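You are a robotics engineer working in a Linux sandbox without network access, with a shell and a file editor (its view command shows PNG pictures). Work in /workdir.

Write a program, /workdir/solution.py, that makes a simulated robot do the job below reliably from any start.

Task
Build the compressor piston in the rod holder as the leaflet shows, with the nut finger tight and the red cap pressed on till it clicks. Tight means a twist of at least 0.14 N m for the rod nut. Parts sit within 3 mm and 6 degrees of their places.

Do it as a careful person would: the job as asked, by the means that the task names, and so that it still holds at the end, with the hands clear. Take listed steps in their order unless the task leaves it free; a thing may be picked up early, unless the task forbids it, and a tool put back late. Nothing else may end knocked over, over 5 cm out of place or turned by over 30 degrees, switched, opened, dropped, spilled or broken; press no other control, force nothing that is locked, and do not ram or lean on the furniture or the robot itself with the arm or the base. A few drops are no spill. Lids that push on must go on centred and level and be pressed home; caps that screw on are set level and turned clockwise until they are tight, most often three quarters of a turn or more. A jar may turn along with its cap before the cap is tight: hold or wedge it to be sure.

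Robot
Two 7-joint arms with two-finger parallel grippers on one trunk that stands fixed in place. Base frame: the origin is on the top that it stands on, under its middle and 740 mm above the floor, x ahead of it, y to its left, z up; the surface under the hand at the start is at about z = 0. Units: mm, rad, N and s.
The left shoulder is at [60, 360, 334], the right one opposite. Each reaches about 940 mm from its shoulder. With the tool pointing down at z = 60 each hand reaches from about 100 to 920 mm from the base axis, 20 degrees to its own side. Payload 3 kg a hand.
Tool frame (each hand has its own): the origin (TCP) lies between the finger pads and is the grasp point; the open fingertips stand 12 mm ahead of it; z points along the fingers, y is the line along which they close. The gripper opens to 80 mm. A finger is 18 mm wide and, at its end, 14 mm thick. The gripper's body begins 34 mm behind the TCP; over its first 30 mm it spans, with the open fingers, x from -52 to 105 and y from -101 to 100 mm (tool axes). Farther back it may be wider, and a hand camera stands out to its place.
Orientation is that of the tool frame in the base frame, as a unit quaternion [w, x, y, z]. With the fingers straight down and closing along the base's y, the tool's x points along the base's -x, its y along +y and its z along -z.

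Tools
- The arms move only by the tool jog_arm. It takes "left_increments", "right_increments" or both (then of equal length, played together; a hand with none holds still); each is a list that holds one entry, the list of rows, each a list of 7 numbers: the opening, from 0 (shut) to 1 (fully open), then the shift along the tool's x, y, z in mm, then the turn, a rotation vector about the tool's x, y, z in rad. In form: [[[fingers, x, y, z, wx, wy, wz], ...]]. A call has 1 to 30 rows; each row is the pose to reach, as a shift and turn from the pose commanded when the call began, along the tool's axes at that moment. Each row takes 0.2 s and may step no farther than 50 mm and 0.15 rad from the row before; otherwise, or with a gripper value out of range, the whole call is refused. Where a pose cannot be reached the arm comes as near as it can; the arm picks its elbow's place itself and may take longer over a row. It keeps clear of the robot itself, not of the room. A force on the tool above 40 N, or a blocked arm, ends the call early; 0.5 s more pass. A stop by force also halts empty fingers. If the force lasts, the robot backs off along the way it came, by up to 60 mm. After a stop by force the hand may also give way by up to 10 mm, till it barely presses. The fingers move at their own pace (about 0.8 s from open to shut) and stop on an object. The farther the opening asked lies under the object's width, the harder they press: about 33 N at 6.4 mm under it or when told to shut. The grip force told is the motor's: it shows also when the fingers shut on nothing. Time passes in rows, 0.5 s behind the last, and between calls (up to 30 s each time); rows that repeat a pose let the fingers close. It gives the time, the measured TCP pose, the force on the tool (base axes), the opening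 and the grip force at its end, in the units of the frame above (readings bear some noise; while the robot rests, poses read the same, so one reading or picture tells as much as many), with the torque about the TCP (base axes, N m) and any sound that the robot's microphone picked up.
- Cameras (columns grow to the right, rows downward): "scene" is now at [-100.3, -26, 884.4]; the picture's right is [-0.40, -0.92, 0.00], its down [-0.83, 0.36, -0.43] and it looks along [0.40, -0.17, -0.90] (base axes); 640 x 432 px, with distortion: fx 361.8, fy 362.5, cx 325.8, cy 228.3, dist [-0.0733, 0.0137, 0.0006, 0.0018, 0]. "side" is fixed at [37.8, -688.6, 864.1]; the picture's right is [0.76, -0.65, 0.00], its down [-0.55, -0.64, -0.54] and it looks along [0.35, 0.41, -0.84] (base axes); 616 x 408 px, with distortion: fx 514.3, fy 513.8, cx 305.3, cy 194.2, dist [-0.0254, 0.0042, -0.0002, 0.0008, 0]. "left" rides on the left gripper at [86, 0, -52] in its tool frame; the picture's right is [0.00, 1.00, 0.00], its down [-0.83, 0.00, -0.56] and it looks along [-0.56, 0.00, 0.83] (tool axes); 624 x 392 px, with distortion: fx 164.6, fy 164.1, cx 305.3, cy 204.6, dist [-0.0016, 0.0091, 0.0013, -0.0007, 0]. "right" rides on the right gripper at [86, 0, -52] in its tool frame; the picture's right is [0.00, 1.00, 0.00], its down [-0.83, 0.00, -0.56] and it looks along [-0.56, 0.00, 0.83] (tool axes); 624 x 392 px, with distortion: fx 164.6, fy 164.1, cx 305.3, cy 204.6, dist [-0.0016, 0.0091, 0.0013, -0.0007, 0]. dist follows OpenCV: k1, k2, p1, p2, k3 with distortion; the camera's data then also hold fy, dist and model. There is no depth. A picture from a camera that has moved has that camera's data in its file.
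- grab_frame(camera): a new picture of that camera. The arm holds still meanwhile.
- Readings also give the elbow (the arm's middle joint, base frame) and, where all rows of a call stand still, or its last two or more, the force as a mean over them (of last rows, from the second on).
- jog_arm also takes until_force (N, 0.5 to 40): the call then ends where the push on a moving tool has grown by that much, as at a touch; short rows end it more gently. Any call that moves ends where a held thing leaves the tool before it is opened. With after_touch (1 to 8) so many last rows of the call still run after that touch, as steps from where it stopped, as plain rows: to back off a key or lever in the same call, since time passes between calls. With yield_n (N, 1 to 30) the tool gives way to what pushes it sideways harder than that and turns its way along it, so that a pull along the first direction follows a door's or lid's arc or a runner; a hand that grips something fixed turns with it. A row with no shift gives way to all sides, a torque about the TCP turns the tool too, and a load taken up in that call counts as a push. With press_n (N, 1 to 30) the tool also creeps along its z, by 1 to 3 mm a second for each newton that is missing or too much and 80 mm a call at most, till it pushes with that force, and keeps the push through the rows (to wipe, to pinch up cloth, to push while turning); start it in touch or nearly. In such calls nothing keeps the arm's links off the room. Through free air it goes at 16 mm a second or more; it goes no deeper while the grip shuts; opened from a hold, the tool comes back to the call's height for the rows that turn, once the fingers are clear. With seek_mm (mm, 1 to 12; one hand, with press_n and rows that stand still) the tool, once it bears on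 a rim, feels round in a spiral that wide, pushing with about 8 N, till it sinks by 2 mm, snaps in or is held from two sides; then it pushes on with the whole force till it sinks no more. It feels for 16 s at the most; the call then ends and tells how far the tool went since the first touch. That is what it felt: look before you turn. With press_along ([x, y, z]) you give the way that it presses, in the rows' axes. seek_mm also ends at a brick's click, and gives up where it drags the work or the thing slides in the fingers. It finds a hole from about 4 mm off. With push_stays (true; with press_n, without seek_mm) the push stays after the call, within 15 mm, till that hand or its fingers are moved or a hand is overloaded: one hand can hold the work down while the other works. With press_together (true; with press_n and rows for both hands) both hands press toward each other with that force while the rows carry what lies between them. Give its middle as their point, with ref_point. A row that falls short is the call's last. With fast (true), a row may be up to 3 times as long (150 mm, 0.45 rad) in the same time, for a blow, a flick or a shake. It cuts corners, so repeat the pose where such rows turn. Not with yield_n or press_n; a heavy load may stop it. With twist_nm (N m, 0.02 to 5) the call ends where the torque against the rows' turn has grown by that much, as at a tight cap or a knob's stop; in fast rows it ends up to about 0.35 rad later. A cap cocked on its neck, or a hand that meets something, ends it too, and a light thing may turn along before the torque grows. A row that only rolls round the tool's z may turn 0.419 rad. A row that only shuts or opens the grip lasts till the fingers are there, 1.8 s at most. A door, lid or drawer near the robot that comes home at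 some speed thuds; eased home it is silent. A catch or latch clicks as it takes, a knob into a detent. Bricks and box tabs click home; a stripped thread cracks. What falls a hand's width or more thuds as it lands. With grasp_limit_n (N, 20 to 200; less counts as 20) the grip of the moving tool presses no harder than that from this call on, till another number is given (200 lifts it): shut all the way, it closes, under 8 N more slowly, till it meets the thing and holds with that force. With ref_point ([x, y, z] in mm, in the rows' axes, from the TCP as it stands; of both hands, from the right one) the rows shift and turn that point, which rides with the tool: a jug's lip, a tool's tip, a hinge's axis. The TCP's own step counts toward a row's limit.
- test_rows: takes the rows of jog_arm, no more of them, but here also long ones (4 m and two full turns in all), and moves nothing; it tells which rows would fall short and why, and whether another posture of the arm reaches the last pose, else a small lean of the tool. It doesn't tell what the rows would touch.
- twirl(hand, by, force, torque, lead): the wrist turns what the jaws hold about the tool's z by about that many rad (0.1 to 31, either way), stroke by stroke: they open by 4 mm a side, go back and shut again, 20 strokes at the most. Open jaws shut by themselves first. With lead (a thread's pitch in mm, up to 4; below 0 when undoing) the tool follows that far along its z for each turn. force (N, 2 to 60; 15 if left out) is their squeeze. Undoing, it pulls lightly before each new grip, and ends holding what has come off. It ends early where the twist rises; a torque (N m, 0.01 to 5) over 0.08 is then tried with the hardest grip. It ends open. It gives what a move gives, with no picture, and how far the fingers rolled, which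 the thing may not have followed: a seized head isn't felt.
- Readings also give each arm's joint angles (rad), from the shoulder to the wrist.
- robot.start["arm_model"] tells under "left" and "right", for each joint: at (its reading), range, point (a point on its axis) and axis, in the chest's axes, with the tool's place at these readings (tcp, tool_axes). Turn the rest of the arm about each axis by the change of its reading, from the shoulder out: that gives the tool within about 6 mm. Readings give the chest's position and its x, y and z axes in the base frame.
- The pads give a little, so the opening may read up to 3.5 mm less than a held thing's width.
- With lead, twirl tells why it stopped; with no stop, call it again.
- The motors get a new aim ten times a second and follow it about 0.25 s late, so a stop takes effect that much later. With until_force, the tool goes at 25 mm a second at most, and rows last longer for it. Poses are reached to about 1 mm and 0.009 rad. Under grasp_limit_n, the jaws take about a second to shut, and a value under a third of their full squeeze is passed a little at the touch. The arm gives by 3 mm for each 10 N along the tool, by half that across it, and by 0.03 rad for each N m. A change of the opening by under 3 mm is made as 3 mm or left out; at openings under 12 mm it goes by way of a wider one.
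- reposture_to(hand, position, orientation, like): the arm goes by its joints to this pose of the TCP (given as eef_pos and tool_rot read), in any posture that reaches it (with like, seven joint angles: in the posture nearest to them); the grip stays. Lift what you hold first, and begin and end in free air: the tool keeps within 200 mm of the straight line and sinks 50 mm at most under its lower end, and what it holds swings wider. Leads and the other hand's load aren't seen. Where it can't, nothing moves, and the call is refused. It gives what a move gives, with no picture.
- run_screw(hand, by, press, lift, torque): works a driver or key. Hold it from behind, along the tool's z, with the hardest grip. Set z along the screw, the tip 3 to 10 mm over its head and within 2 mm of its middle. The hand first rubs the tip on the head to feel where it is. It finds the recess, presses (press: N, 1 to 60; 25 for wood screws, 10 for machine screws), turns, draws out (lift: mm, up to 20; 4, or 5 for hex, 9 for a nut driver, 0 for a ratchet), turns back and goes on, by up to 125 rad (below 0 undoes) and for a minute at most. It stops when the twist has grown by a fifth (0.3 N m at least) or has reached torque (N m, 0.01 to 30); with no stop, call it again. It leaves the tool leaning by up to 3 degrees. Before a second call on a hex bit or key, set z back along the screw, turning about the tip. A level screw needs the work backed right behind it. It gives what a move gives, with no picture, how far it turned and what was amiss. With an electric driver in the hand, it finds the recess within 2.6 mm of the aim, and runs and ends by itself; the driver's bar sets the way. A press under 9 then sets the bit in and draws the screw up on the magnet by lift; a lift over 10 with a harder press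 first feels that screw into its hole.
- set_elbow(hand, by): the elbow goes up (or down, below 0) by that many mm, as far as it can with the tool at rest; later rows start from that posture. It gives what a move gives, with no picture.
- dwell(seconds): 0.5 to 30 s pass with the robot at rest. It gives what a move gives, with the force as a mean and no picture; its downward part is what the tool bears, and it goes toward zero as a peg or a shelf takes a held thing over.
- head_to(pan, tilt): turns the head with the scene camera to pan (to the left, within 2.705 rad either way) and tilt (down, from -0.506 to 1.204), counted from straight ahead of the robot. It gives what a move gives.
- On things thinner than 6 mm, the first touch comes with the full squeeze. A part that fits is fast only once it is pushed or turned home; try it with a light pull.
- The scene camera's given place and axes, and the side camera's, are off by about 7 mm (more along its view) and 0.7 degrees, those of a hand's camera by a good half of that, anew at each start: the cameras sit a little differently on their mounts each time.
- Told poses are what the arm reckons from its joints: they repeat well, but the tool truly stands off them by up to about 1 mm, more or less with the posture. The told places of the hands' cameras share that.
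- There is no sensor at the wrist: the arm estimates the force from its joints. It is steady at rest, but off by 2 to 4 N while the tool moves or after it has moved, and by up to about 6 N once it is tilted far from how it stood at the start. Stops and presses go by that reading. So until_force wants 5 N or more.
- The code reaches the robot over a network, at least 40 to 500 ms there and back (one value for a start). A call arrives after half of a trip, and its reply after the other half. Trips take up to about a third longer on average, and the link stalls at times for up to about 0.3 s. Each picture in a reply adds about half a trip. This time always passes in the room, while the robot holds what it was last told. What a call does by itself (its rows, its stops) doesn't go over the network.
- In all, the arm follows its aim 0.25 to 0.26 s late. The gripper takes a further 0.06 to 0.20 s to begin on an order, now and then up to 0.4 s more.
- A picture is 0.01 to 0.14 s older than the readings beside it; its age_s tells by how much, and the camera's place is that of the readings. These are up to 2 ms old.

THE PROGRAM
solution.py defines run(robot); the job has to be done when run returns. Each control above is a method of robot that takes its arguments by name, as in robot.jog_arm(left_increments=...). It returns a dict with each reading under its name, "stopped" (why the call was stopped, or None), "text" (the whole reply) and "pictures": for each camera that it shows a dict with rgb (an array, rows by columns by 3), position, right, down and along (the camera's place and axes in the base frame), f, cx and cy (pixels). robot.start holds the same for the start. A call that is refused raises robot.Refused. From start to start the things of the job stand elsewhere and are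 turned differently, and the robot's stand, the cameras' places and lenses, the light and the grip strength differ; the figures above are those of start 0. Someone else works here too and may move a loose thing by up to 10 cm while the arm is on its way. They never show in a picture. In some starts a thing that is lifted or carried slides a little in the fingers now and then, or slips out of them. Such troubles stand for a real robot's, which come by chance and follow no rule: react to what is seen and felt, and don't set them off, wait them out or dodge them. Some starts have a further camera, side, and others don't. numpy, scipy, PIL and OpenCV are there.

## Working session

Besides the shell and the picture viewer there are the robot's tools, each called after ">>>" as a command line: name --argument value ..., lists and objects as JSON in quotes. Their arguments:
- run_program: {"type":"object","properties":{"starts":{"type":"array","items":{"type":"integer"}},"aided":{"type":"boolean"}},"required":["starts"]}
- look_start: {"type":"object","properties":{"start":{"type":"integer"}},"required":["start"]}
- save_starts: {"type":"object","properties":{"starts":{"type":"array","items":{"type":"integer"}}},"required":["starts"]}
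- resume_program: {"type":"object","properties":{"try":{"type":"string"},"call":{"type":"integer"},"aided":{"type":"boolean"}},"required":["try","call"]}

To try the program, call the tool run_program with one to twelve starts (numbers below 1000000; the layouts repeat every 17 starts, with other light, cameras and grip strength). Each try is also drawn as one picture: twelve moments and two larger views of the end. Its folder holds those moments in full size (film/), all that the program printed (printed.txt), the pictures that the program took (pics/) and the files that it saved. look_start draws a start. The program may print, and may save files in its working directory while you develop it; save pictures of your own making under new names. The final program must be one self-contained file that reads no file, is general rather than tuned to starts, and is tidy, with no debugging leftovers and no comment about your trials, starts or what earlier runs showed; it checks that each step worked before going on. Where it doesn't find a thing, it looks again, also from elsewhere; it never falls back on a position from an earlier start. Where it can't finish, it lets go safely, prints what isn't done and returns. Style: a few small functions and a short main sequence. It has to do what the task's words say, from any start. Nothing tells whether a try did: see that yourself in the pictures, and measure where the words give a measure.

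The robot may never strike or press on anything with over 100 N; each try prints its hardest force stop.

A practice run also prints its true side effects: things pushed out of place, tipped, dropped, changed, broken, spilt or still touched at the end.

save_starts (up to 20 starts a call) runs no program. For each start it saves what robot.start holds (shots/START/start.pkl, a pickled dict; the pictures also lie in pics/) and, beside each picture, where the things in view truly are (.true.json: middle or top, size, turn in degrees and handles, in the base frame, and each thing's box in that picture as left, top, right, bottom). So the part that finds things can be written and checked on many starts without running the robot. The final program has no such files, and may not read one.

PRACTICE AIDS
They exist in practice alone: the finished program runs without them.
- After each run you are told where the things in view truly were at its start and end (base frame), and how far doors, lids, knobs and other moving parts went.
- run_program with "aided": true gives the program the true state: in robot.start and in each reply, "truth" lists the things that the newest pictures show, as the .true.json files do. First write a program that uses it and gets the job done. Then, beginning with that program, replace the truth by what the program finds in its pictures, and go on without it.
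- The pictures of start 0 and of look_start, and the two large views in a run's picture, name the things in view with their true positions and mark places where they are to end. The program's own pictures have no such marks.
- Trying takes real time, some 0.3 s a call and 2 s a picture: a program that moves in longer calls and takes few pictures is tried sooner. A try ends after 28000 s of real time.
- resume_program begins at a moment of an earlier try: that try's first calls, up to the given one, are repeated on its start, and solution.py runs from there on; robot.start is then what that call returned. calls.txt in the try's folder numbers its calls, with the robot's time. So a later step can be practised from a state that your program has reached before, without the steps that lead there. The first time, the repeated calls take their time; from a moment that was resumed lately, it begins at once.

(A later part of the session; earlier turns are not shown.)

View /workdir/v/scenes0.png

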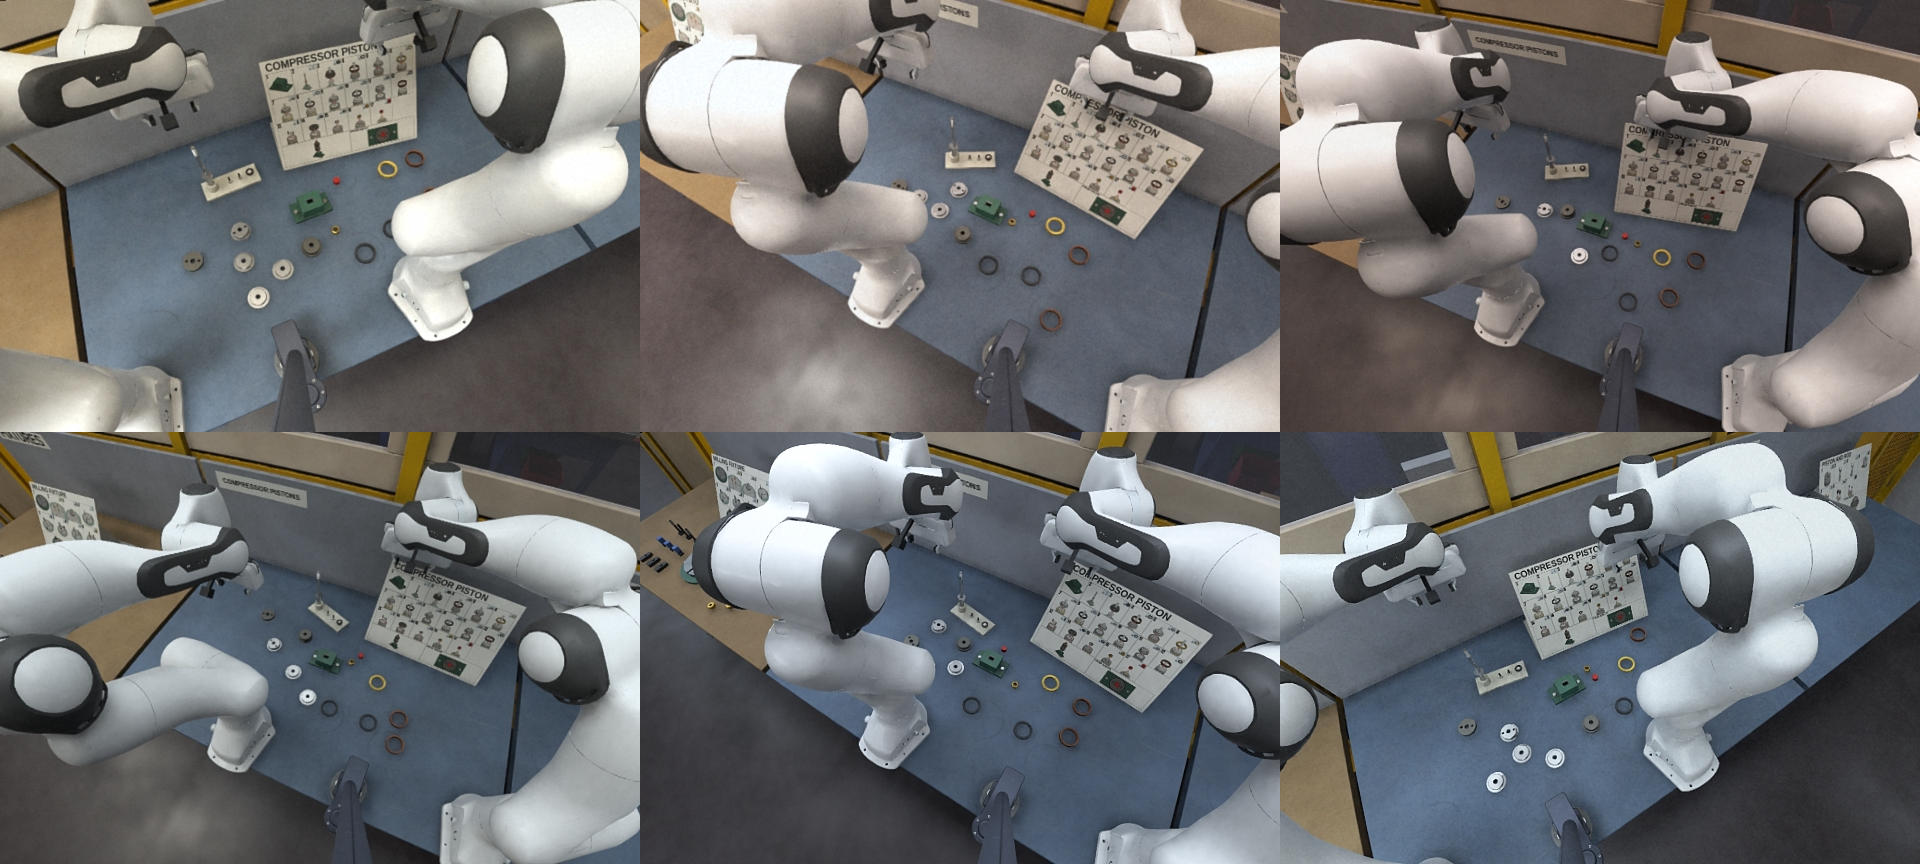

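View /workdir/v/a.png

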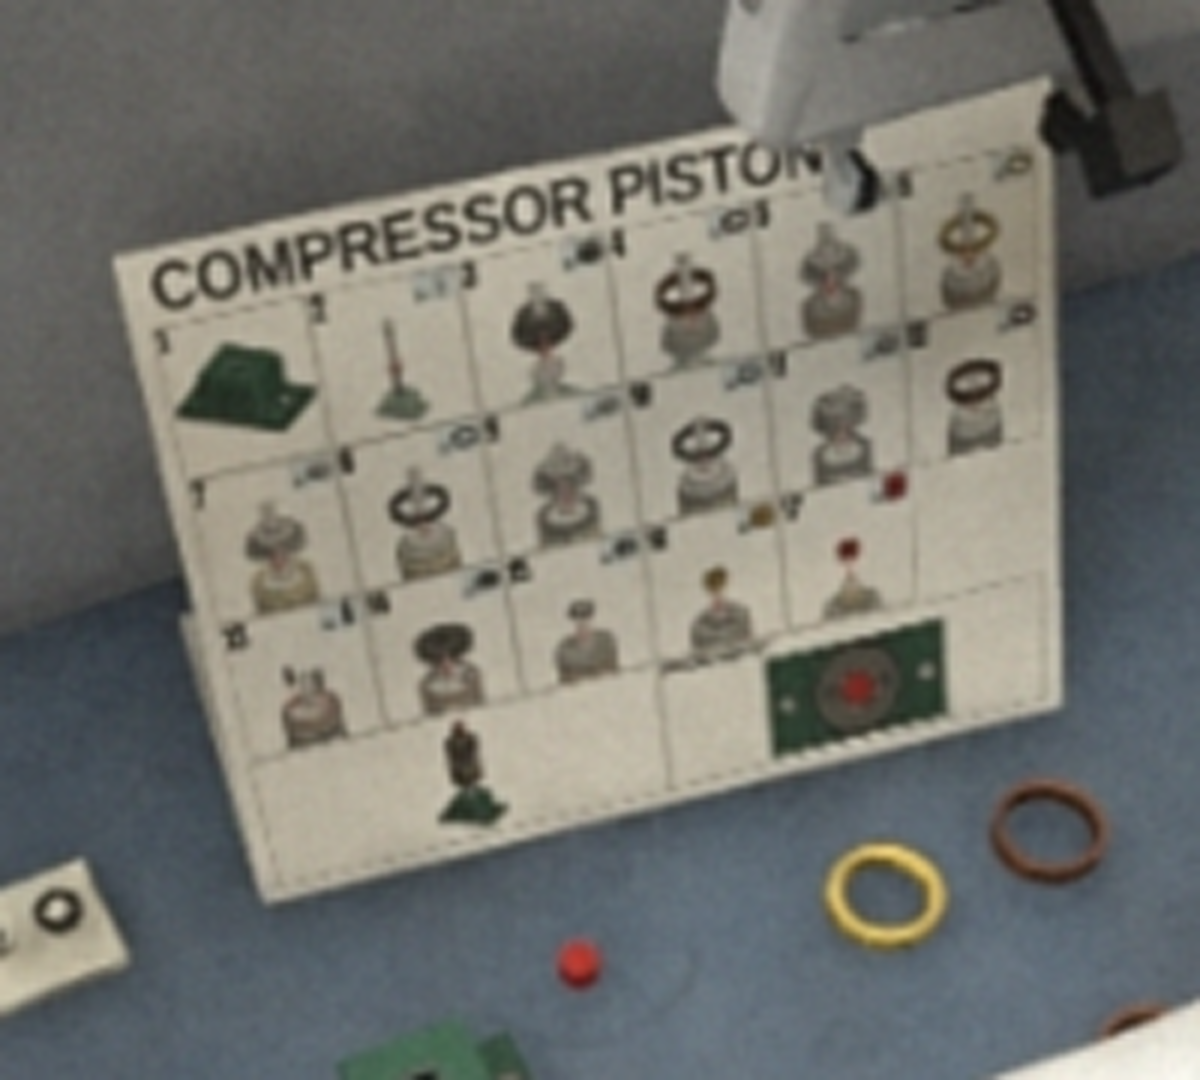

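View /workdir/v/scenes1.png

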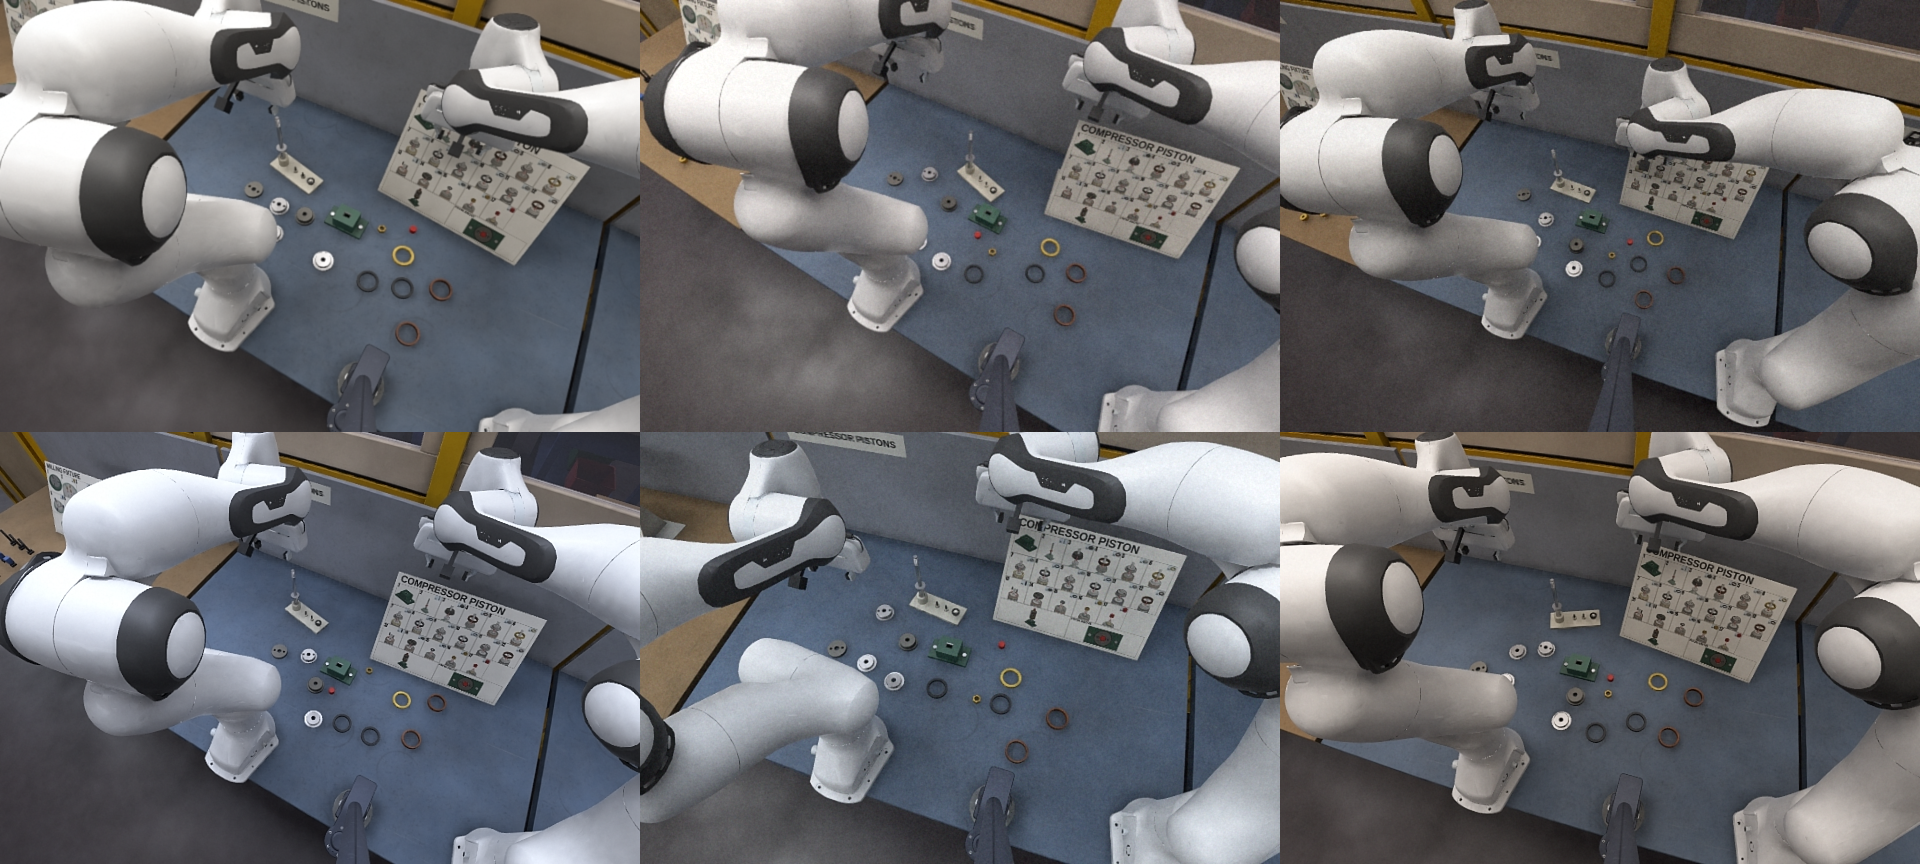

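View /workdir/v/scenes2.png

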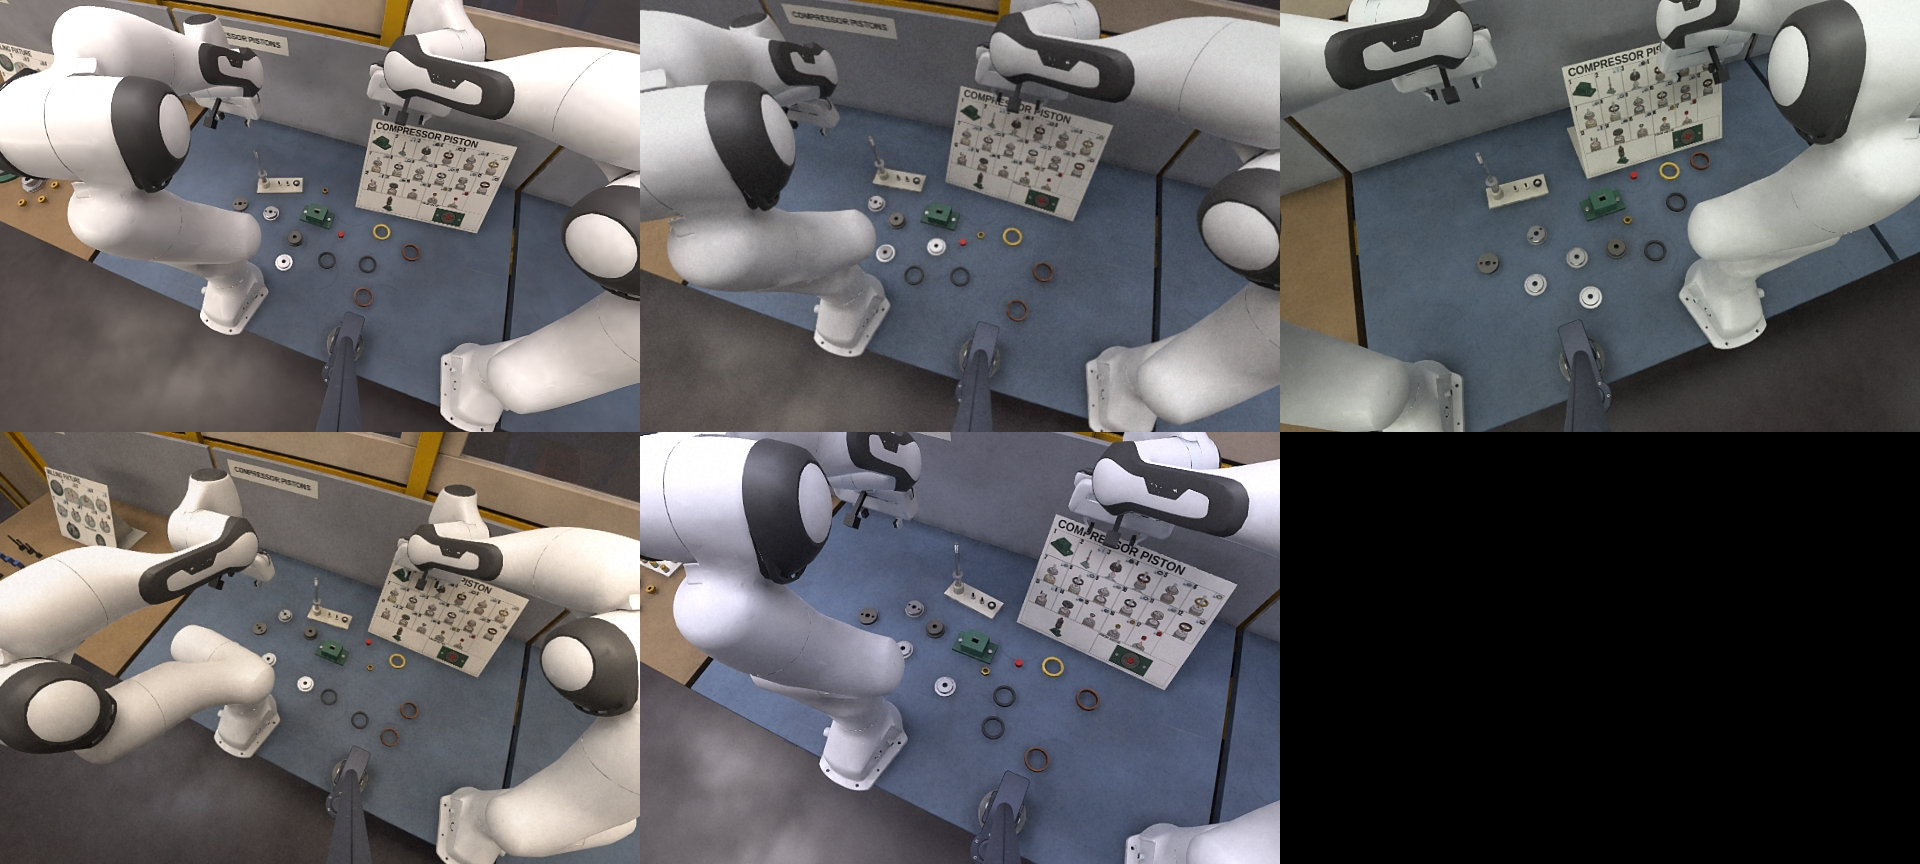

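```bash
cd /workdir; python3 -c "
import json
for i in range(17):
    names={}
    for c in ['scene','left','right','side']:
        t=json.load(open(f'shots/{i}/pics/000_{c}.true.json'))['things']
        names[c]=len(t)
    print(i,names['scene'], ' | '.join(f\"{''.join(w[:2] for w in x['name'].split())} {x['centre'][0]:.0f},{x['centre'][1]:.0f},{x['yaw']:.0f}\" for x in t))
    if i==1: print([(x['name'],x['size'],x['foot_top_z']) for x in t])
"
```

```text
0 16 piro 528,51,-88 | bopl 250,-138,-68 | riba 255,-507,-111 | rica 222,-47,-96 | scri 389,-435,-71 | rica 178,35,-78 | seri 179,-260,-81 | rica 282,39,-114 | seri 213,-360,-95 | baca 369,21,-79 | riba 390,-526,-98 | dopi 529,1,-88 | dopi 531,-29,-88 | topl 336,162,-111 | rowa 532,-61,-88 | ronu 269,-215,-104
1 16 piro 481,404,-61 | bopl 251,248,-88 | riba 142,-72,-95 | rica 291,350,-61 | scri 406,19,-87 | rica 303,433,-93 | seri 203,141,-66 | rica 212,501,-78 | seri 231,21,-83 | baca 384,335,-99 | riba 350,-76,-99 | dopi 505,360,-61 | dopi 519,334,-61 | topl 306,511,-95 | rowa 534,306,-61 | ronu 357,138,-88
[('piston rod', [30.0, 30.0, 185.0], [10.0, 195.0]), ('bottom plate', [54.0, 54.0, 20.0], [0.0, 20.0]), ('rider band', [56.0, 56.0, 12.0], [0.0, 12.0]), ('ring carrier', [54.0, 54.0, 13.0], [0.0, 13.0]), ('scraper ring', [56.0, 56.0, 8.0], [0.0, 8.0]), ('ring carrier', [54.0, 54.0, 13.0], [0.0, 13.0]), ('sealing ring', [56.0, 56.0, 8.0], [0.0, 8.0]), ('ring carrier', [54.0, 54.0, 13.0], [0.0, 13.0]), ('sealing ring', [56.0, 56.0, 8.0], [0.0, 8.0]), ('band carrier', [54.0, 54.0, 17.0], [0.0, 17.0]), ('rider band', [56.0, 56.0, 12.0], [0.0, 12.0]), ('dowel pin', [6.0, 6.0, 21.0], [10.0, 31.0]), ('dowel pin', [6.0, 6.0, 21.0], [10.0, 31.0]), ('top plate', [54.0, 54.0, 10.0], [0.0, 10.0]), ('rod washer', [24.0, 24.0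, 4.0], [18.0, 22.0]), ('rod nut', [19.0, 22.0, 12.0], [0.0, 12.0])]
2 16 piro 523,451,-66 | bopl 380,328,-102 | riba 206,-77,-112 | rica 241,226,-102 | scri 326,-24,-79 | rica 176,441,-83 | seri 284,139,-86 | rica 222,529,-73 | seri 153,35,-103 | baca 358,406,-82 | riba 354,-129,-109 | dopi 543,405,-66 | dopi 555,378,-66 | topl 337,564,-111 | rowa 569,348,-66 | ronu 344,64,-81
3 16 piro 573,342,-112 | bopl 429,334,-94 | riba 176,-87,-86 | rica 213,223,-100 | scri 355,27,-103 | rica 278,309,-56 | seri 207,143,-79 | rica 202,545,-105 | seri 211,11,-109 | baca 350,423,-116 | riba 259,-76,-86 | dopi 554,296,-112 | dopi 543,268,-112 | topl 463,513,-80 | rowa 531,238,-112 | ronu 393,136,-87
4 16 piro 505,419,-102 | bopl 381,336,-83 | riba 259,-97,-91 | rica 289,313,-95 | scri 396,20,-100 | rica 245,399,-95 | seri 201,202,-64 | rica 182,544,-114 | seri 211,30,-124 | baca 400,453,-88 | riba 368,-97,-88 | dopi 494,370,-102 | dopi 488,341,-102 | topl 298,500,-121 | rowa 481,310,-102 | ronu 330,117,-101
5 16 piro 518,31,-98 | bopl 218,-186,-116 | riba 234,-510,-72 | rica 186,-47,-87 | scri 335,-392,-62 | rica 248,27,-96 | seri 215,-302,-79 | rica 213,122,-97 | seri 213,-426,-96 | baca 324,33,-100 | riba 414,-497,-123 | dopi 512,-19,-98 | dopi 508,-48,-98 | topl 407,136,-114 | rowa 504,-80,-98 | ronu 388,-272,-89
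6 16 piro 450,479,-103 | bopl 320,329,-75 | riba 160,-48,-95 | rica 228,220,-105 | scri 343,42,-80 | rica 232,378,-83 | seri 234,94,-104 | rica 232,568,-123 | seri 260,9,-85 | baca 314,410,-86 | riba 302,-78,-64 | dopi 438,431,-103 | dopi 431,402,-103 | topl 326,505,-97 | rowa 424,370,-103 | ronu 387,125,-90
7 16 piro 490,357,-108 | bopl 347,352,-89 | riba 200,-101,-67 | rica 169,271,-53 | scri 366,12,-85 | rica 187,366,-128 | seri 183,170,-60 | rica 178,483,-108 | seri 271,18,-86 | baca 415,469,-77 | riba 329,-85,-96 | dopi 474,309,-108 | dopi 465,281,-108 | topl 343,561,-93 | rowa 455,250,-108 | ronu 268,156,-55
8 16 piro 474,389,-96 | bopl 257,240,-112 | riba 151,-23,-105 | rica 178,219,-93 | scri 368,-7,-109 | rica 222,389,-112 | seri 180,107,-98 | rica 125,466,-103 | seri 260,23,-67 | baca 319,382,-64 | riba 259,-103,-67 | dopi 470,339,-96 | dopi 467,309,-96 | topl 390,506,-59 | rowa 464,277,-96 | ronu 260,116,-118
9 16 piro 520,476,-105 | bopl 278,261,-96 | riba 257,-71,-63 | rica 177,213,-91 | scri 361,0,-109 | rica 210,396,-83 | seri 206,131,-70 | rica 150,504,-64 | seri 210,39,-117 | baca 362,334,-64 | riba 404,-102,-100 | dopi 507,428,-105 | dopi 499,399,-105 | topl 331,431,-73 | rowa 491,368,-105 | ronu 407,132,-66
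10 16 piro 504,354,-99 | bopl 356,344,-64 | riba 146,-23,-124 | rica 233,335,-71 | scri 335,39,-80 | rica 261,429,-85 | seri 248,219,-78 | rica 169,505,-67 | seri 256,46,-97 | baca 431,448,-69 | riba 258,-102,-74 | dopi 496,305,-99 | dopi 491,275,-99 | topl 277,530,-68 | rowa 486,244,-99 | ronu 249,109,-79
11 16 piro 518,338,-70 | bopl 270,205,-103 | riba 220,-76,-74 | rica 190,221,-85 | scri 378,-17,-56 | rica 261,422,-124 | seri 182,119,-97 | rica 369,427,-56 | seri 241,19,-111 | baca 400,343,-93 | riba 355,-126,-95 | topl 277,520,-56 | rowa 555,233,-70 | ronu 301,116,-76 | thca 353,122,-110 | le 571,-89,-99
12 16 piro 416,442,-69 | bopl 258,259,-64 | riba 150,-8,-97 | rica 170,260,-77 | scri 381,-2,-130 | rica 185,430,-104 | seri 225,135,-92 | rica 217,531,-83 | seri 255,9,-87 | baca 318,375,-79 | riba 341,-111,-106 | dopi 434,395,-69 | dopi 445,367,-69 | topl 314,493,-63 | rowa 457,337,-69 | ronu 469,231,-64
13 16 piro 453,444,-86 | bopl 313,344,-90 | riba 148,-66,-52 | rica 265,200,-119 | scri 359,-6,-86 | rica 204,337,-72 | seri 165,234,-92 | rica 208,452,-74 | seri 198,109,-75 | baca 351,429,-96 | riba 274,-114,-104 | dopi 456,394,-86 | dopi 458,364,-86 | topl 231,538,-123 | rowa 460,332,-86 | ronu 336,85,-53
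14 16 piro 488,76,-94 | bopl 231,-169,-68 | riba 222,-479,-120 | rica 243,-68,-101 | scri 397,-393,-106 | rica 136,-66,-80 | seri 192,-260,-71 | rica 212,50,-59 | seri 300,-370,-69 | baca 338,9,-60 | riba 396,-490,-99 | dopi 485,26,-94 | dopi 483,-4,-94 | topl 306,146,-109 | rowa 481,-36,-94 | ronu 294,-225,-84
15 16 piro 494,346,-85 | bopl 401,328,-80 | riba 164,-68,-117 | rica 212,251,-61 | scri 430,-3,-65 | rica 238,412,-54 | seri 205,160,-75 | rica 222,556,-85 | seri 176,36,-107 | baca 431,452,-122 | riba 274,-97,-98 | dopi 499,296,-85 | dopi 502,266,-85 | topl 338,511,-118 | rowa 505,234,-85 | ronu 363,75,-99
16 16 piro 513,340,-99 | bopl 368,343,-70 | riba 145,-30,-65 | rica 226,244,-105 | scri 389,12,-97 | rica 276,393,-121 | seri 263,97,-61 | seri 176,92,-85 | baca 405,427,-97 | riba 337,-96,-107 | dopi 505,290,-99 | dopi 501,261,-99 | topl 330,538,-80 | rowa 495,229,-99 | ronu 305,167,-79 | thca 363,97,-82
```

```bash
mkdir -p /workdir/dev && cd /workdir && cat > dev/base.py <<'EOF'
import os, pickle, time
import numpy as np, cv2
from scipy.spatial.transform import Rotation as Rot

DOWN = np.diag([-1.0, 1.0, -1.0])
def rz(a): return Rot.from_euler('z', a).as_matrix()
def ry(a): return Rot.from_euler('y', a).as_matrix()
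def rx(a): return Rot.from_euler('x', a).as_matrix()
def ori(yaw=0.0, tilt=0.0):
    """yaw, tilt in degrees; tilt>0: fingers point forward (away from camera side)"""
    return rz(np.radians(yaw)) @ ry(-np.radians(tilt)) @ DOWN
def q2m(q): return Rot.from_quat([q[1], q[2], q[3], q[0]]).as_matrix()
def m2q(m):
    q = Rot.from_matrix(m).as_quat(); return [q[3], q[0], q[1], q[2]]

class Arm:
    def __init__(s, robot, side):
        s.robot, s.side = robot, side
        s.take(robot.start)
        s.cp, s.cR = s.p.copy(), s.R.copy()
        s.grip = 1.0
    def take(s, r):
        s.r = r
        s.p = np.array(r[s.side + '_eef_pos']); s.R = q2m(r[s.side + '_tool_rot'])
        s.F = np.array(r[s.side + '_ft_force']); s.T = np.array(r[s.side + '_ft_torque'])
        s.w = r[s.side + '_gripper_width']
    def rows(s, p, R, grip, step=45, turn=0.14):
        d = s.cR.T @ (np.array(p, float) - s.cp); w = Rot.from_matrix(s.cR.T @ R).as_rotvec()
        n = int(max(1, np.ceil(np.linalg.norm(d) / step), np.ceil(np.linalg.norm(w) / turn)))
        return [[grip, *(d * (i + 1) / n), *(w * (i + 1) / n)] for i in range(n)]
    def go(s, p=None, R=None, grip=None, step=45, turn=0.14, hold=0, **kw):
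        p = s.cp if p is None else np.array(p, float); R = s.cR if R is None else R
        if grip is not None: s.grip = grip
        while True:
            rows = s.rows(p, R, s.grip, step, turn)
            rows = rows + [rows[-1]] * hold
            last = len(rows) <= 30
            rows = rows[:30]
            r = s.robot.jog_arm(**{s.side + '_increments': [[[float(v) for v in x] for x in rows]]}, **kw)
            s.take(r)
            if r['stopped']:
                print('stopped:', r['stopped']); s.cp, s.cR = s.p.copy(), s.R.copy(); return r
            s.cp = s.cp + s.cR @ np.array(rows[-1][1:4]); s.cR = s.cR @ Rot.from_rotvec(rows[-1][4:]).as_matrix()
            if last: return r
    def pic(s, name=None):
        r = s.robot.grab_frame(camera=s.side); s.take(r)
        p = r['pictures'][s.side]
        if name: pickle.dump(dict(pic=p, p=s.p, R=s.R, w=s.w, truth=r.get('truth')), open(name + '.pkl', 'wb'))
        return p
EOF
cat > dev/e1.py <<'EOF'
def run(robot):
    print(os.getcwd(), os.listdir('.'), [x for x in dir(robot) if not x.startswith('_')])
    print(robot.start.get('truth'))
    L, Rr = Arm(robot, 'left'), Arm(robot, 'right')
    r = L.go([450, 300, 350], ori(0, 0))
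    print(r['text'], list(r.keys()), list(r['pictures'].keys()))
    r = Rr.go([400, -330, 300], ori(0, 0))
    print(r['text'])
    r = Rr.go([420, -330, 150], ori(0, 30))
    print(r['text'])
    Rr.pic('leaf0')
    print(Rr.r['text'], Rr.r.get('truth'))
EOF
cat dev/base.py dev/e1.py > solution.py
python3 -c "
import json
for i in (11,16):
    t=json.load(open(f'shots/{i}/pics/000_scene.true.json'))['things']
    print([x for x in t if x['name'] in ('thread cap','leaflet')])
"
```

```text
[{'name': 'thread cap', 'centre': [353.0, 122.0, 7.0], 'size': [19.0, 19.0, 14.0], 'yaw': -110.0, 'tilt': 0, 'foot_top_z': [0.0, 14.0], 'box': [328, 242, 334, 250]}, {'name': 'leaflet', 'centre': [571.0, -89.0, 133.0], 'size': [420.0, 193.0, 265.0], 'yaw': -99.0, 'tilt': 0, 'foot_top_z': [0.0, 265.0], 'box': [340, 109, 518, 252]}]
[{'name': 'thread cap', 'centre': [363.0, 97.0, 7.0], 'size': [19.0, 19.0, 14.0], 'yaw': -82.0, 'tilt': 0, 'foot_top_z': [0.0, 14.0], 'box': [375, 227, 383, 236]}]
```

>>> run_program --starts '[0]' --aided true

```text
start 0: the program crashed; ended at 6 s after 4 calls; force stops 0; side effects: none; picture: runs/002_start0/film.png
truly, at the start (base frame, mm): piston rod middle [528.0, 51.0, 103.0], turned -88.0 degrees; bottom plate middle [250.0, -138.0, 10.0], turned -68.0 degrees; rider band middle [255.0, -507.0, 6.0], turned -111.0 degrees; ring carrier middle [222.0, -47.0, 7.0], turned -96.0 degrees; scraper ring middle [389.0, -435.0, 4.0], turned -71.0 degrees; ring carrier middle [178.0, 35.0, 7.0], turned -78.0 degrees; sealing ring middle [179.0, -260.0, 4.0], turned -81.0 degrees; ring carrier middle [282.0, 39.0, 7.0], turned -114.0 degrees; sealing ring middle [213.0, -360.0, 4.0], turned -95.0 degrees; band carrier middle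 [369.0, 21.0, 9.0], turned -79.0 degrees; rider band middle [390.0, -526.0, 6.0], turned -98.0 degrees; dowel pin middle [529.0, 1.0, 21.0], turned -88.0 degrees; dowel pin middle [531.0, -29.0, 21.0], turned -88.0 degrees; top plate middle [336.0, 162.0, 5.0], turned -111.0 degrees; rod washer middle [532.0, -61.0, 20.0], turned -88.0 degrees; rod nut middle [269.0, -215.0, 6.0], turned -104.0 degrees
truly, at the end (base frame, mm): piston rod middle [528.0, 51.0, 103.0], turned -88.0 degrees; bottom plate middle [250.0, -138.0, 10.0], turned -68.0 degrees; rider band middle [255.0, -507.0, 6.0], turned -111.0 degrees; ring carrier middle [222.0, -47.0, 7.0], turned -96.0 degrees; scraper ring middle [389.0, -435.0, 4.0], turned -71.0 degrees; ring carrier middle [178.0, 35.0, 7.0], turned -78.0 degrees; sealing ring middle [179.0, -260.0, 4.0], turned -81.0 degrees; ring carrier middle [282.0, 39.0, 7.0], turned -114.0 degrees; sealing ring middle [213.0, -360.0, 4.0], turned -95.0 degrees; band carrier middle [369.0, 21.0, 9.0], turned -79.0 degrees; rider band middle [390.0, -526.0, 6.0], turned -98.0 degrees; dowel pin middle [529.0, 1.0, 21.0], turned -88.0 degrees; dowel pin middle [531.0, -29.0, 21.0], turned -88.0 degrees; top plate middle [336.0, 162.0, 5.0], turned -111.0 degrees; rod washer middle [532.0, -61.0, 20.0], turned -88.0 degrees; rod nut middle [269.0, -215.0, 6.0], turned -104.0 degrees
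right_ft_torque', 'right_gripper_width', 'right_grip_force', 'right_joint angles', 'right_elbow', "left joints allow a turn about the tool's z of", 'chest position', 'chest axes', 'head pan, tilt', 'truth', 'pictures'] []
time: 3.3
left_eef_pos: [449.8, 300.0, 349.8]
left_tool_rot: [0.0, 0.0, 1.0, 0.0]
left_ft_force: [1.9, 1.7, 1.8]
left_ft_torque: [-0.25, 0.2, 0.03]
left_gripper_width: 80.0
left_grip_force: 0.1
left_joint angles: [0.374, -0.496, -0.201, 2.512, -0.106, 1.121, 0.243]
left_elbow: [-8.1, 404.0, 650.0]
right_eef_pos: [399.7, -330.3, 300.0]
right_tool_rot: [0.001, 0.002, 1.0, -0.003]
right_ft_force: [2.0, 0.8, 1.1]
right_ft_torque: [0.04, 0.11, 0.06]
right_gripper_width: 80.0
right_grip_force: 0.0
right_joint angles: [-0.096, -0.634, 0.182, 2.747, 0.12, 1.021, -0.009]
right_elbow: [-59.8, -334.0, 636.8]
right joints allow a turn about the tool's z of: [2.967, -4.712]
chest position: [-0.1, -0.0, 333.9]
chest axes: [[1.0, 0.0, 0.0], [0.0, 1.0, 0.0], [0.0, 0.0, 1.0]]
head pan, tilt: [-0.41, 1.122]
time: 6.1
left_eef_pos: [449.9, 300.2, 349.8]
left_tool_rot: [0.0, 0.0, 1.0, 0.0]
left_ft_force: [1.7, 1.6, 2.4]
left_ft_torque: [-0.23, 0.14, -0.06]
left_gripper_width: 80.0
left_grip_force: 0.0
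left_joint angles: [0.374, -0.497, -0.201, 2.512, -0.106, 1.121, 0.243]
left_elbow: [-8.1, 404.0, 650.0]
right_eef_pos: [419.9, -330.1, 149.6]
right_tool_rot: [0.259, 0.002, 0.966, 0.0]
right_ft_force: [2.3, 0.5, -0.6]
right_ft_torque: [0.03, 0.12, -0.05]
right_gripper_width: 80.0
right_grip_force: 0.0
right_joint angles: [-0.984, -0.442, 1.447, 2.831, 2.114, 0.199, -1.524]
right_elbow: [59.0, -210.0, 624.0]
right joints allow a turn about the tool's z of: [4.538, -1.92]
chest position: [-0.0, -0.0, 333.9]
chest axes: [[1.0, 0.0001, -0.0001], [-0.0001, 1.0, 0.0], [0.0001, 0.0, 1.0]]
head pan, tilt: [-0.41, 1.122]
Traceback (most recent call last):
  File "solution.py", line 60, in run
    Rr.pic('leaf0')
    ~~~~~~^^^^^^^^^
  File "solution.py", line 46, in pic
    r = s.robot.grab_frame(camera=s.side); s.take(r)
                                           ~~~~~~^^^
  File "solution.py", line 24, in take
    s.p = np.array(r[s.side + '_eef_pos']); s.R = q2m(r[s.side + '_tool_rot'])
                   ~^^^^^^^^^^^^^^^^^^^^^
KeyError: 'right_eef_pos'
```

```bash
cd /workdir; ls -R runs/002_start0 | head -40; cat runs/002_start0/calls.txt; head -c 5000 runs/002_start0/printed.txt | cut -c1-1500
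```

```text
runs/002_start0:
calls.txt
film
film.png
pics
printed.txt
solution.py

runs/002_start0/film:
00_0s.png
01_0s.png
02_0s.png
03_6s.png
04_6s.png
05_6s.png
06_6s.png
07_6s.png
08_6s.png
09_6s.png
10_6s.png
11_6s.png

runs/002_start0/pics:
000_left.json
000_left.png
000_right.json
000_right.png
000_scene.json
000_scene.png
000_side.json
000_side.png
005_right.json
005_right.png
1 1.9 s jog_arm
2 3.3 s jog_arm
3 6.1 s jog_arm
4 6.2 s grab_frame
/workdir/runs/002_start0 ['.link', 'solution.py', 'printed.txt', 'pics'] ['Refused', 'start']
[{'name': 'piston rod', 'centre': [528.0, 51.0, 103.0], 'size': [30.0, 30.0, 185.0], 'yaw': -88.0, 'tilt': 0, 'foot_top_z': [10.0, 195.0]}, {'name': 'bottom plate', 'centre': [250.0, -138.0, 10.0], 'size': [54.0, 54.0, 20.0], 'yaw': -68.0, 'tilt': 0, 'foot_top_z': [0.0, 20.0]}, {'name': 'rider band', 'centre': [255.0, -507.0, 6.0], 'size': [56.0, 56.0, 12.0], 'yaw': -111.0, 'tilt': 0, 'foot_top_z': [0.0, 12.0]}, {'name': 'ring carrier', 'centre': [222.0, -47.0, 7.0], 'size': [54.0, 54.0, 13.0], 'yaw': -96.0, 'tilt': 0, 'foot_top_z': [0.0, 13.0]}, {'name': 'scraper ring', 'centre': [389.0, -435.0, 4.0], 'size': [56.0, 56.0, 8.0], 'yaw': -71.0, 'tilt': 0, 'foot_top_z': [0.0, 8.0]}, {'name': 'ring carrier', 'centre': [178.0, 35.0, 7.0], 'size': [54.0, 54.0, 13.0], 'yaw': -78.0, 'tilt': 0, 'foot_top_z': [0.0, 13.0]}, {'name': 'sealing ring', 'centre': [179.0, -260.0, 4.0], 'size': [56.0, 56.0, 8.0], 'yaw': -81.0, 'tilt': 0, 'foot_top_z': [0.0, 8.0]}, {'name': 'ring carrier', 'centre': [282.0, 39.0, 7.0], 'size': [54.0, 54.0, 13.0], 'yaw': -114.0, 'tilt': 0, 'foot_top_z': [0.0, 13.0]}, {'name': 'sealing ring', 'centre': [213.0, -360.0, 4.0], 'size': [56.0, 56.0, 8.0], 'yaw': -95.0, 'tilt': 0, 'foot_top_z': [0.0, 8.0]}, {'name': 'band carrier',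 'centre': [369.0, 21.0, 9.0], 'size': [54.0, 54.0, 17.0], 'yaw': -79.0, 'tilt': 0, 'foot_top_z': [0.0, 17.0]}, {'name': 'rider band', 'centre': [390.0, -526.0, 6.0], 'size': [56.0, 56.0, 12.0], 'yaw': -98.0, 'tilt': 0, 'foot_top_z': [0.0, 12
time: 1.9
left_eef_pos: [450.0, 299.8, 349.9]
left_tool_rot: [0.0, 0.0, 1.0, -0.001]
left_ft_force: [1.9, 1.4, 1.6]
left_ft_torque: [-0.21, 0.2, -0.06]
left_gripper_width: 80.0
left_grip_force: 0.0
left_joint angles: [0.374, -0.496, -0.201, 2.512, -0.105, 1.119, 0.243]
left_elbow: [-8.1, 404.0, 650.0]
right_eef_pos: [499.3, -471.9, 333.4]
right_tool_rot: [0.0, 0.001, 1.0, 0.0]
right_ft_force: [0.8, -0.1, 0.3]
right_ft_torque: [0.12, 0.12, -0.04]
right_gripper_width: 80.0
right_grip_force: 0.1
right_joint angles: [-0.255, -0.281, 0.005, 2.374, 0.002, 1.049, -0.25]
right_elbow: [51.9, -357.1, 661.0]
left joints allow a turn about the tool's z of: [4.712, -2.793]
chest position: [-0.1, -0.0, 333.9]
chest axes: [[1.0, 0.0001, 0.0], [-0.0001, 1.0, 0.0], [0.0, 0.0, 1.0]]
head pan, tilt: [-0.41, 1.122] ['stopped', 'text', 'time', 'left_eef_pos', 'left_tool_rot', 'left_ft_force', 'left_ft_torque', 'left_gripper_width', 'left_grip_force', 'left_joint angles', 'left_elbow', 'right_eef_pos', 'right_tool_rot', 'right_ft_force', 'right_ft_torque', 'right_gripper_width', 'right_grip_force', 'right_joint angles', 'right_elbow', "left joints allow a turn about the tool's z of", 'chest position', 'chest axes', 'head pan, tilt', 'truth', 'pictures'] []
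time: 3.3
left_eef_pos: [449.8, 300.0, 349.8]
left_tool_rot: [0.0, 0.0, 1.0, 0.0]
left_ft_force: [1.9, 1.7, 1.8]
left_ft_torque: [-0.25, 0.2, 0.03]
left_gripper_width: 80.0
left_grip_force: 0.1
left_joint angles: [0.374, -0.496, -0.201, 2.512, -0.106, 1.121, 0.243]
left_elbow: [-8.1, 404.0, 650.0]
right_eef_pos: [399.7, -330.3, 300.0]
right_tool_rot: [0.001, 0.002, 1.0, -0.003]
right_ft_force: [2.0, 0.8, 1.1]
right_ft_torque: [0.04, 0.11, 0.06]
right_gripper_width: 80.0
right_grip_force: 0.0
right_joint angles: [-0.096, -0.634, 0.182, 2.747, 0.12, 1.021, -0.009]
right_elbow: [-59.8, -334.0, 636.8]
right joints allow a turn about the tool's z of: [2.967, -4.712]
chest position: [-0.1, -0.0, 333.9]
chest axes: [[1.0, 0.0, 0.0], [0.0, 1.0, 0.0], [0.0, 0.0, 1.0]]
head pan, tilt: [-0.41, 1.122]
time: 6.1
left_eef_pos: [449.9, 300.2, 349.8]
left_tool_rot: [0.0, 0.0, 1.0, 0.0]
left_ft_force: [1.7, 1.6, 2.4]
left_ft_torque: [-0.23, 0.14, -0.06]
left_gripper_width: 80.0
left_grip_force: 0.0
left_joint angles: [0.374, -0.497, -0.201, 2.512, -0.106, 1.121, 0.243]
left_elbow: [-8.1, 404.0, 650.0]
right_eef_pos: [419.9, -330.1, 149.6]
right_tool_rot: [0.259, 0.002, 0.966, 0.0]
right_ft_force: [2.3, 0.5, -0.6]
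right_ft_torque: [0.03, 0.12, -0.05]
right_gripper_width: 80.0
right_grip_force: 0.0
right_joint angles: [-0.984, -0.442, 1.447, 2.831, 2.114, 0.199, -1.524]
right_elbow: [59.0, -210.0, 624.0]
right joints allow a turn about the tool's z of: [4.538, -1.92]
c
```

```bash
cd /workdir && cat > dev/cam.py <<'EOF'
import json, pickle
import numpy as np, cv2
class Cam:
    def __init__(s, p):
        s.c = np.array(p['position'], float)
        M = np.array([p['right'], p['down'], p['along']], float)
        u, _, vt = np.linalg.svd(M); s.M = u @ vt
        s.K = np.array([[p['f'], 0, p['cx']], [0, p.get('fy', p['f']), p['cy']], [0, 0, 1.0]])
        s.d = np.array(p.get('dist', np.zeros(5)), float)
        s.rgb = p.get('rgb')
    def proj(s, P):
        P = np.asarray(P, float); q = (P - s.c) @ s.M.T
        x, y = q[..., 0] / q[..., 2], q[..., 1] / q[..., 2]; r2 = x * x + y * y
        k1, k2, p1, p2, k3 = s.d; f = 1 + r2 * (k1 + r2 * (k2 + r2 * k3))
        u = x * f + 2 * p1 * x * y + p2 * (r2 + 2 * x * x); v = y * f + p1 * (r2 + 2 * y * y) + 2 * p2 * x * y
        return np.stack([u * s.K[0, 0] + s.K[0, 2], v * s.K[1, 1] + s.K[1, 2]], -1)
    def ray(s, uv):
        uv = np.asarray(uv, float); n = cv2.undistortPointsIter(uv.reshape(-1, 1, 2), s.K, s.d, None, None, (3, 30, 1e-9)).reshape(uv.shape)
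        d = np.concatenate([n, np.ones(n.shape[:-1] + (1,))], -1) @ s.M
        return d / np.linalg.norm(d, axis=-1, keepdims=True)
    def at_z(s, uv, z):
        d = s.ray(uv); return s.c + d * ((z - s.c[2]) / d[..., 2:3])
    def warp(s, o, ex, ey, w, h, interp=cv2.INTER_CUBIC):
        j, i = np.meshgrid(np.arange(w), np.arange(h))
        P = np.asarray(o, float) + j[..., None] * np.asarray(ex, float) + i[..., None] * np.asarray(ey, float)
        uv = s.proj(P).astype(np.float32)
        return cv2.remap(s.rgb, uv[..., 0], uv[..., 1], interp)
def load(path):
    path = path[:-4] if path.endswith('.png') else path
    p = json.load(open(path + '.json')); p['rgb'] = cv2.imread(path + '.png')[..., ::-1].copy(); return Cam(p)
def save(name, rgb, k=1):
    if k != 1: rgb = cv2.resize(rgb, None, fx=k, fy=k, interpolation=cv2.INTER_CUBIC)
    cv2.imwrite(name, rgb[..., ::-1] if rgb.ndim == 3 else rgb)
EOF
python3 -c "
import sys; sys.path.insert(0,'dev')
from cam import *
c=load('shots/0/pics/000_scene')
print(c.at_z([[284,170],[417,138]],0), c.at_z([[259,62],[415,33]],265), c.at_z([[311,203]],35), c.at_z([[336,181]],7))
c=load('runs/002_start0/pics/005_right'); save('v/a.png',c.rgb[::-1,::-1],2.5)
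"
```

```text
[[ 514.49666777 -158.32533557    0.        ]
 [ 463.18476018 -579.92311739    0.        ]] [[ 662.68010084 -174.73936146  265.        ]
 [ 606.51991671 -590.47003491  265.        ]] [[ 360.22857304 -182.40559848   35.        ]] [[ 413.90108885 -281.20990965    7.        ]]
```

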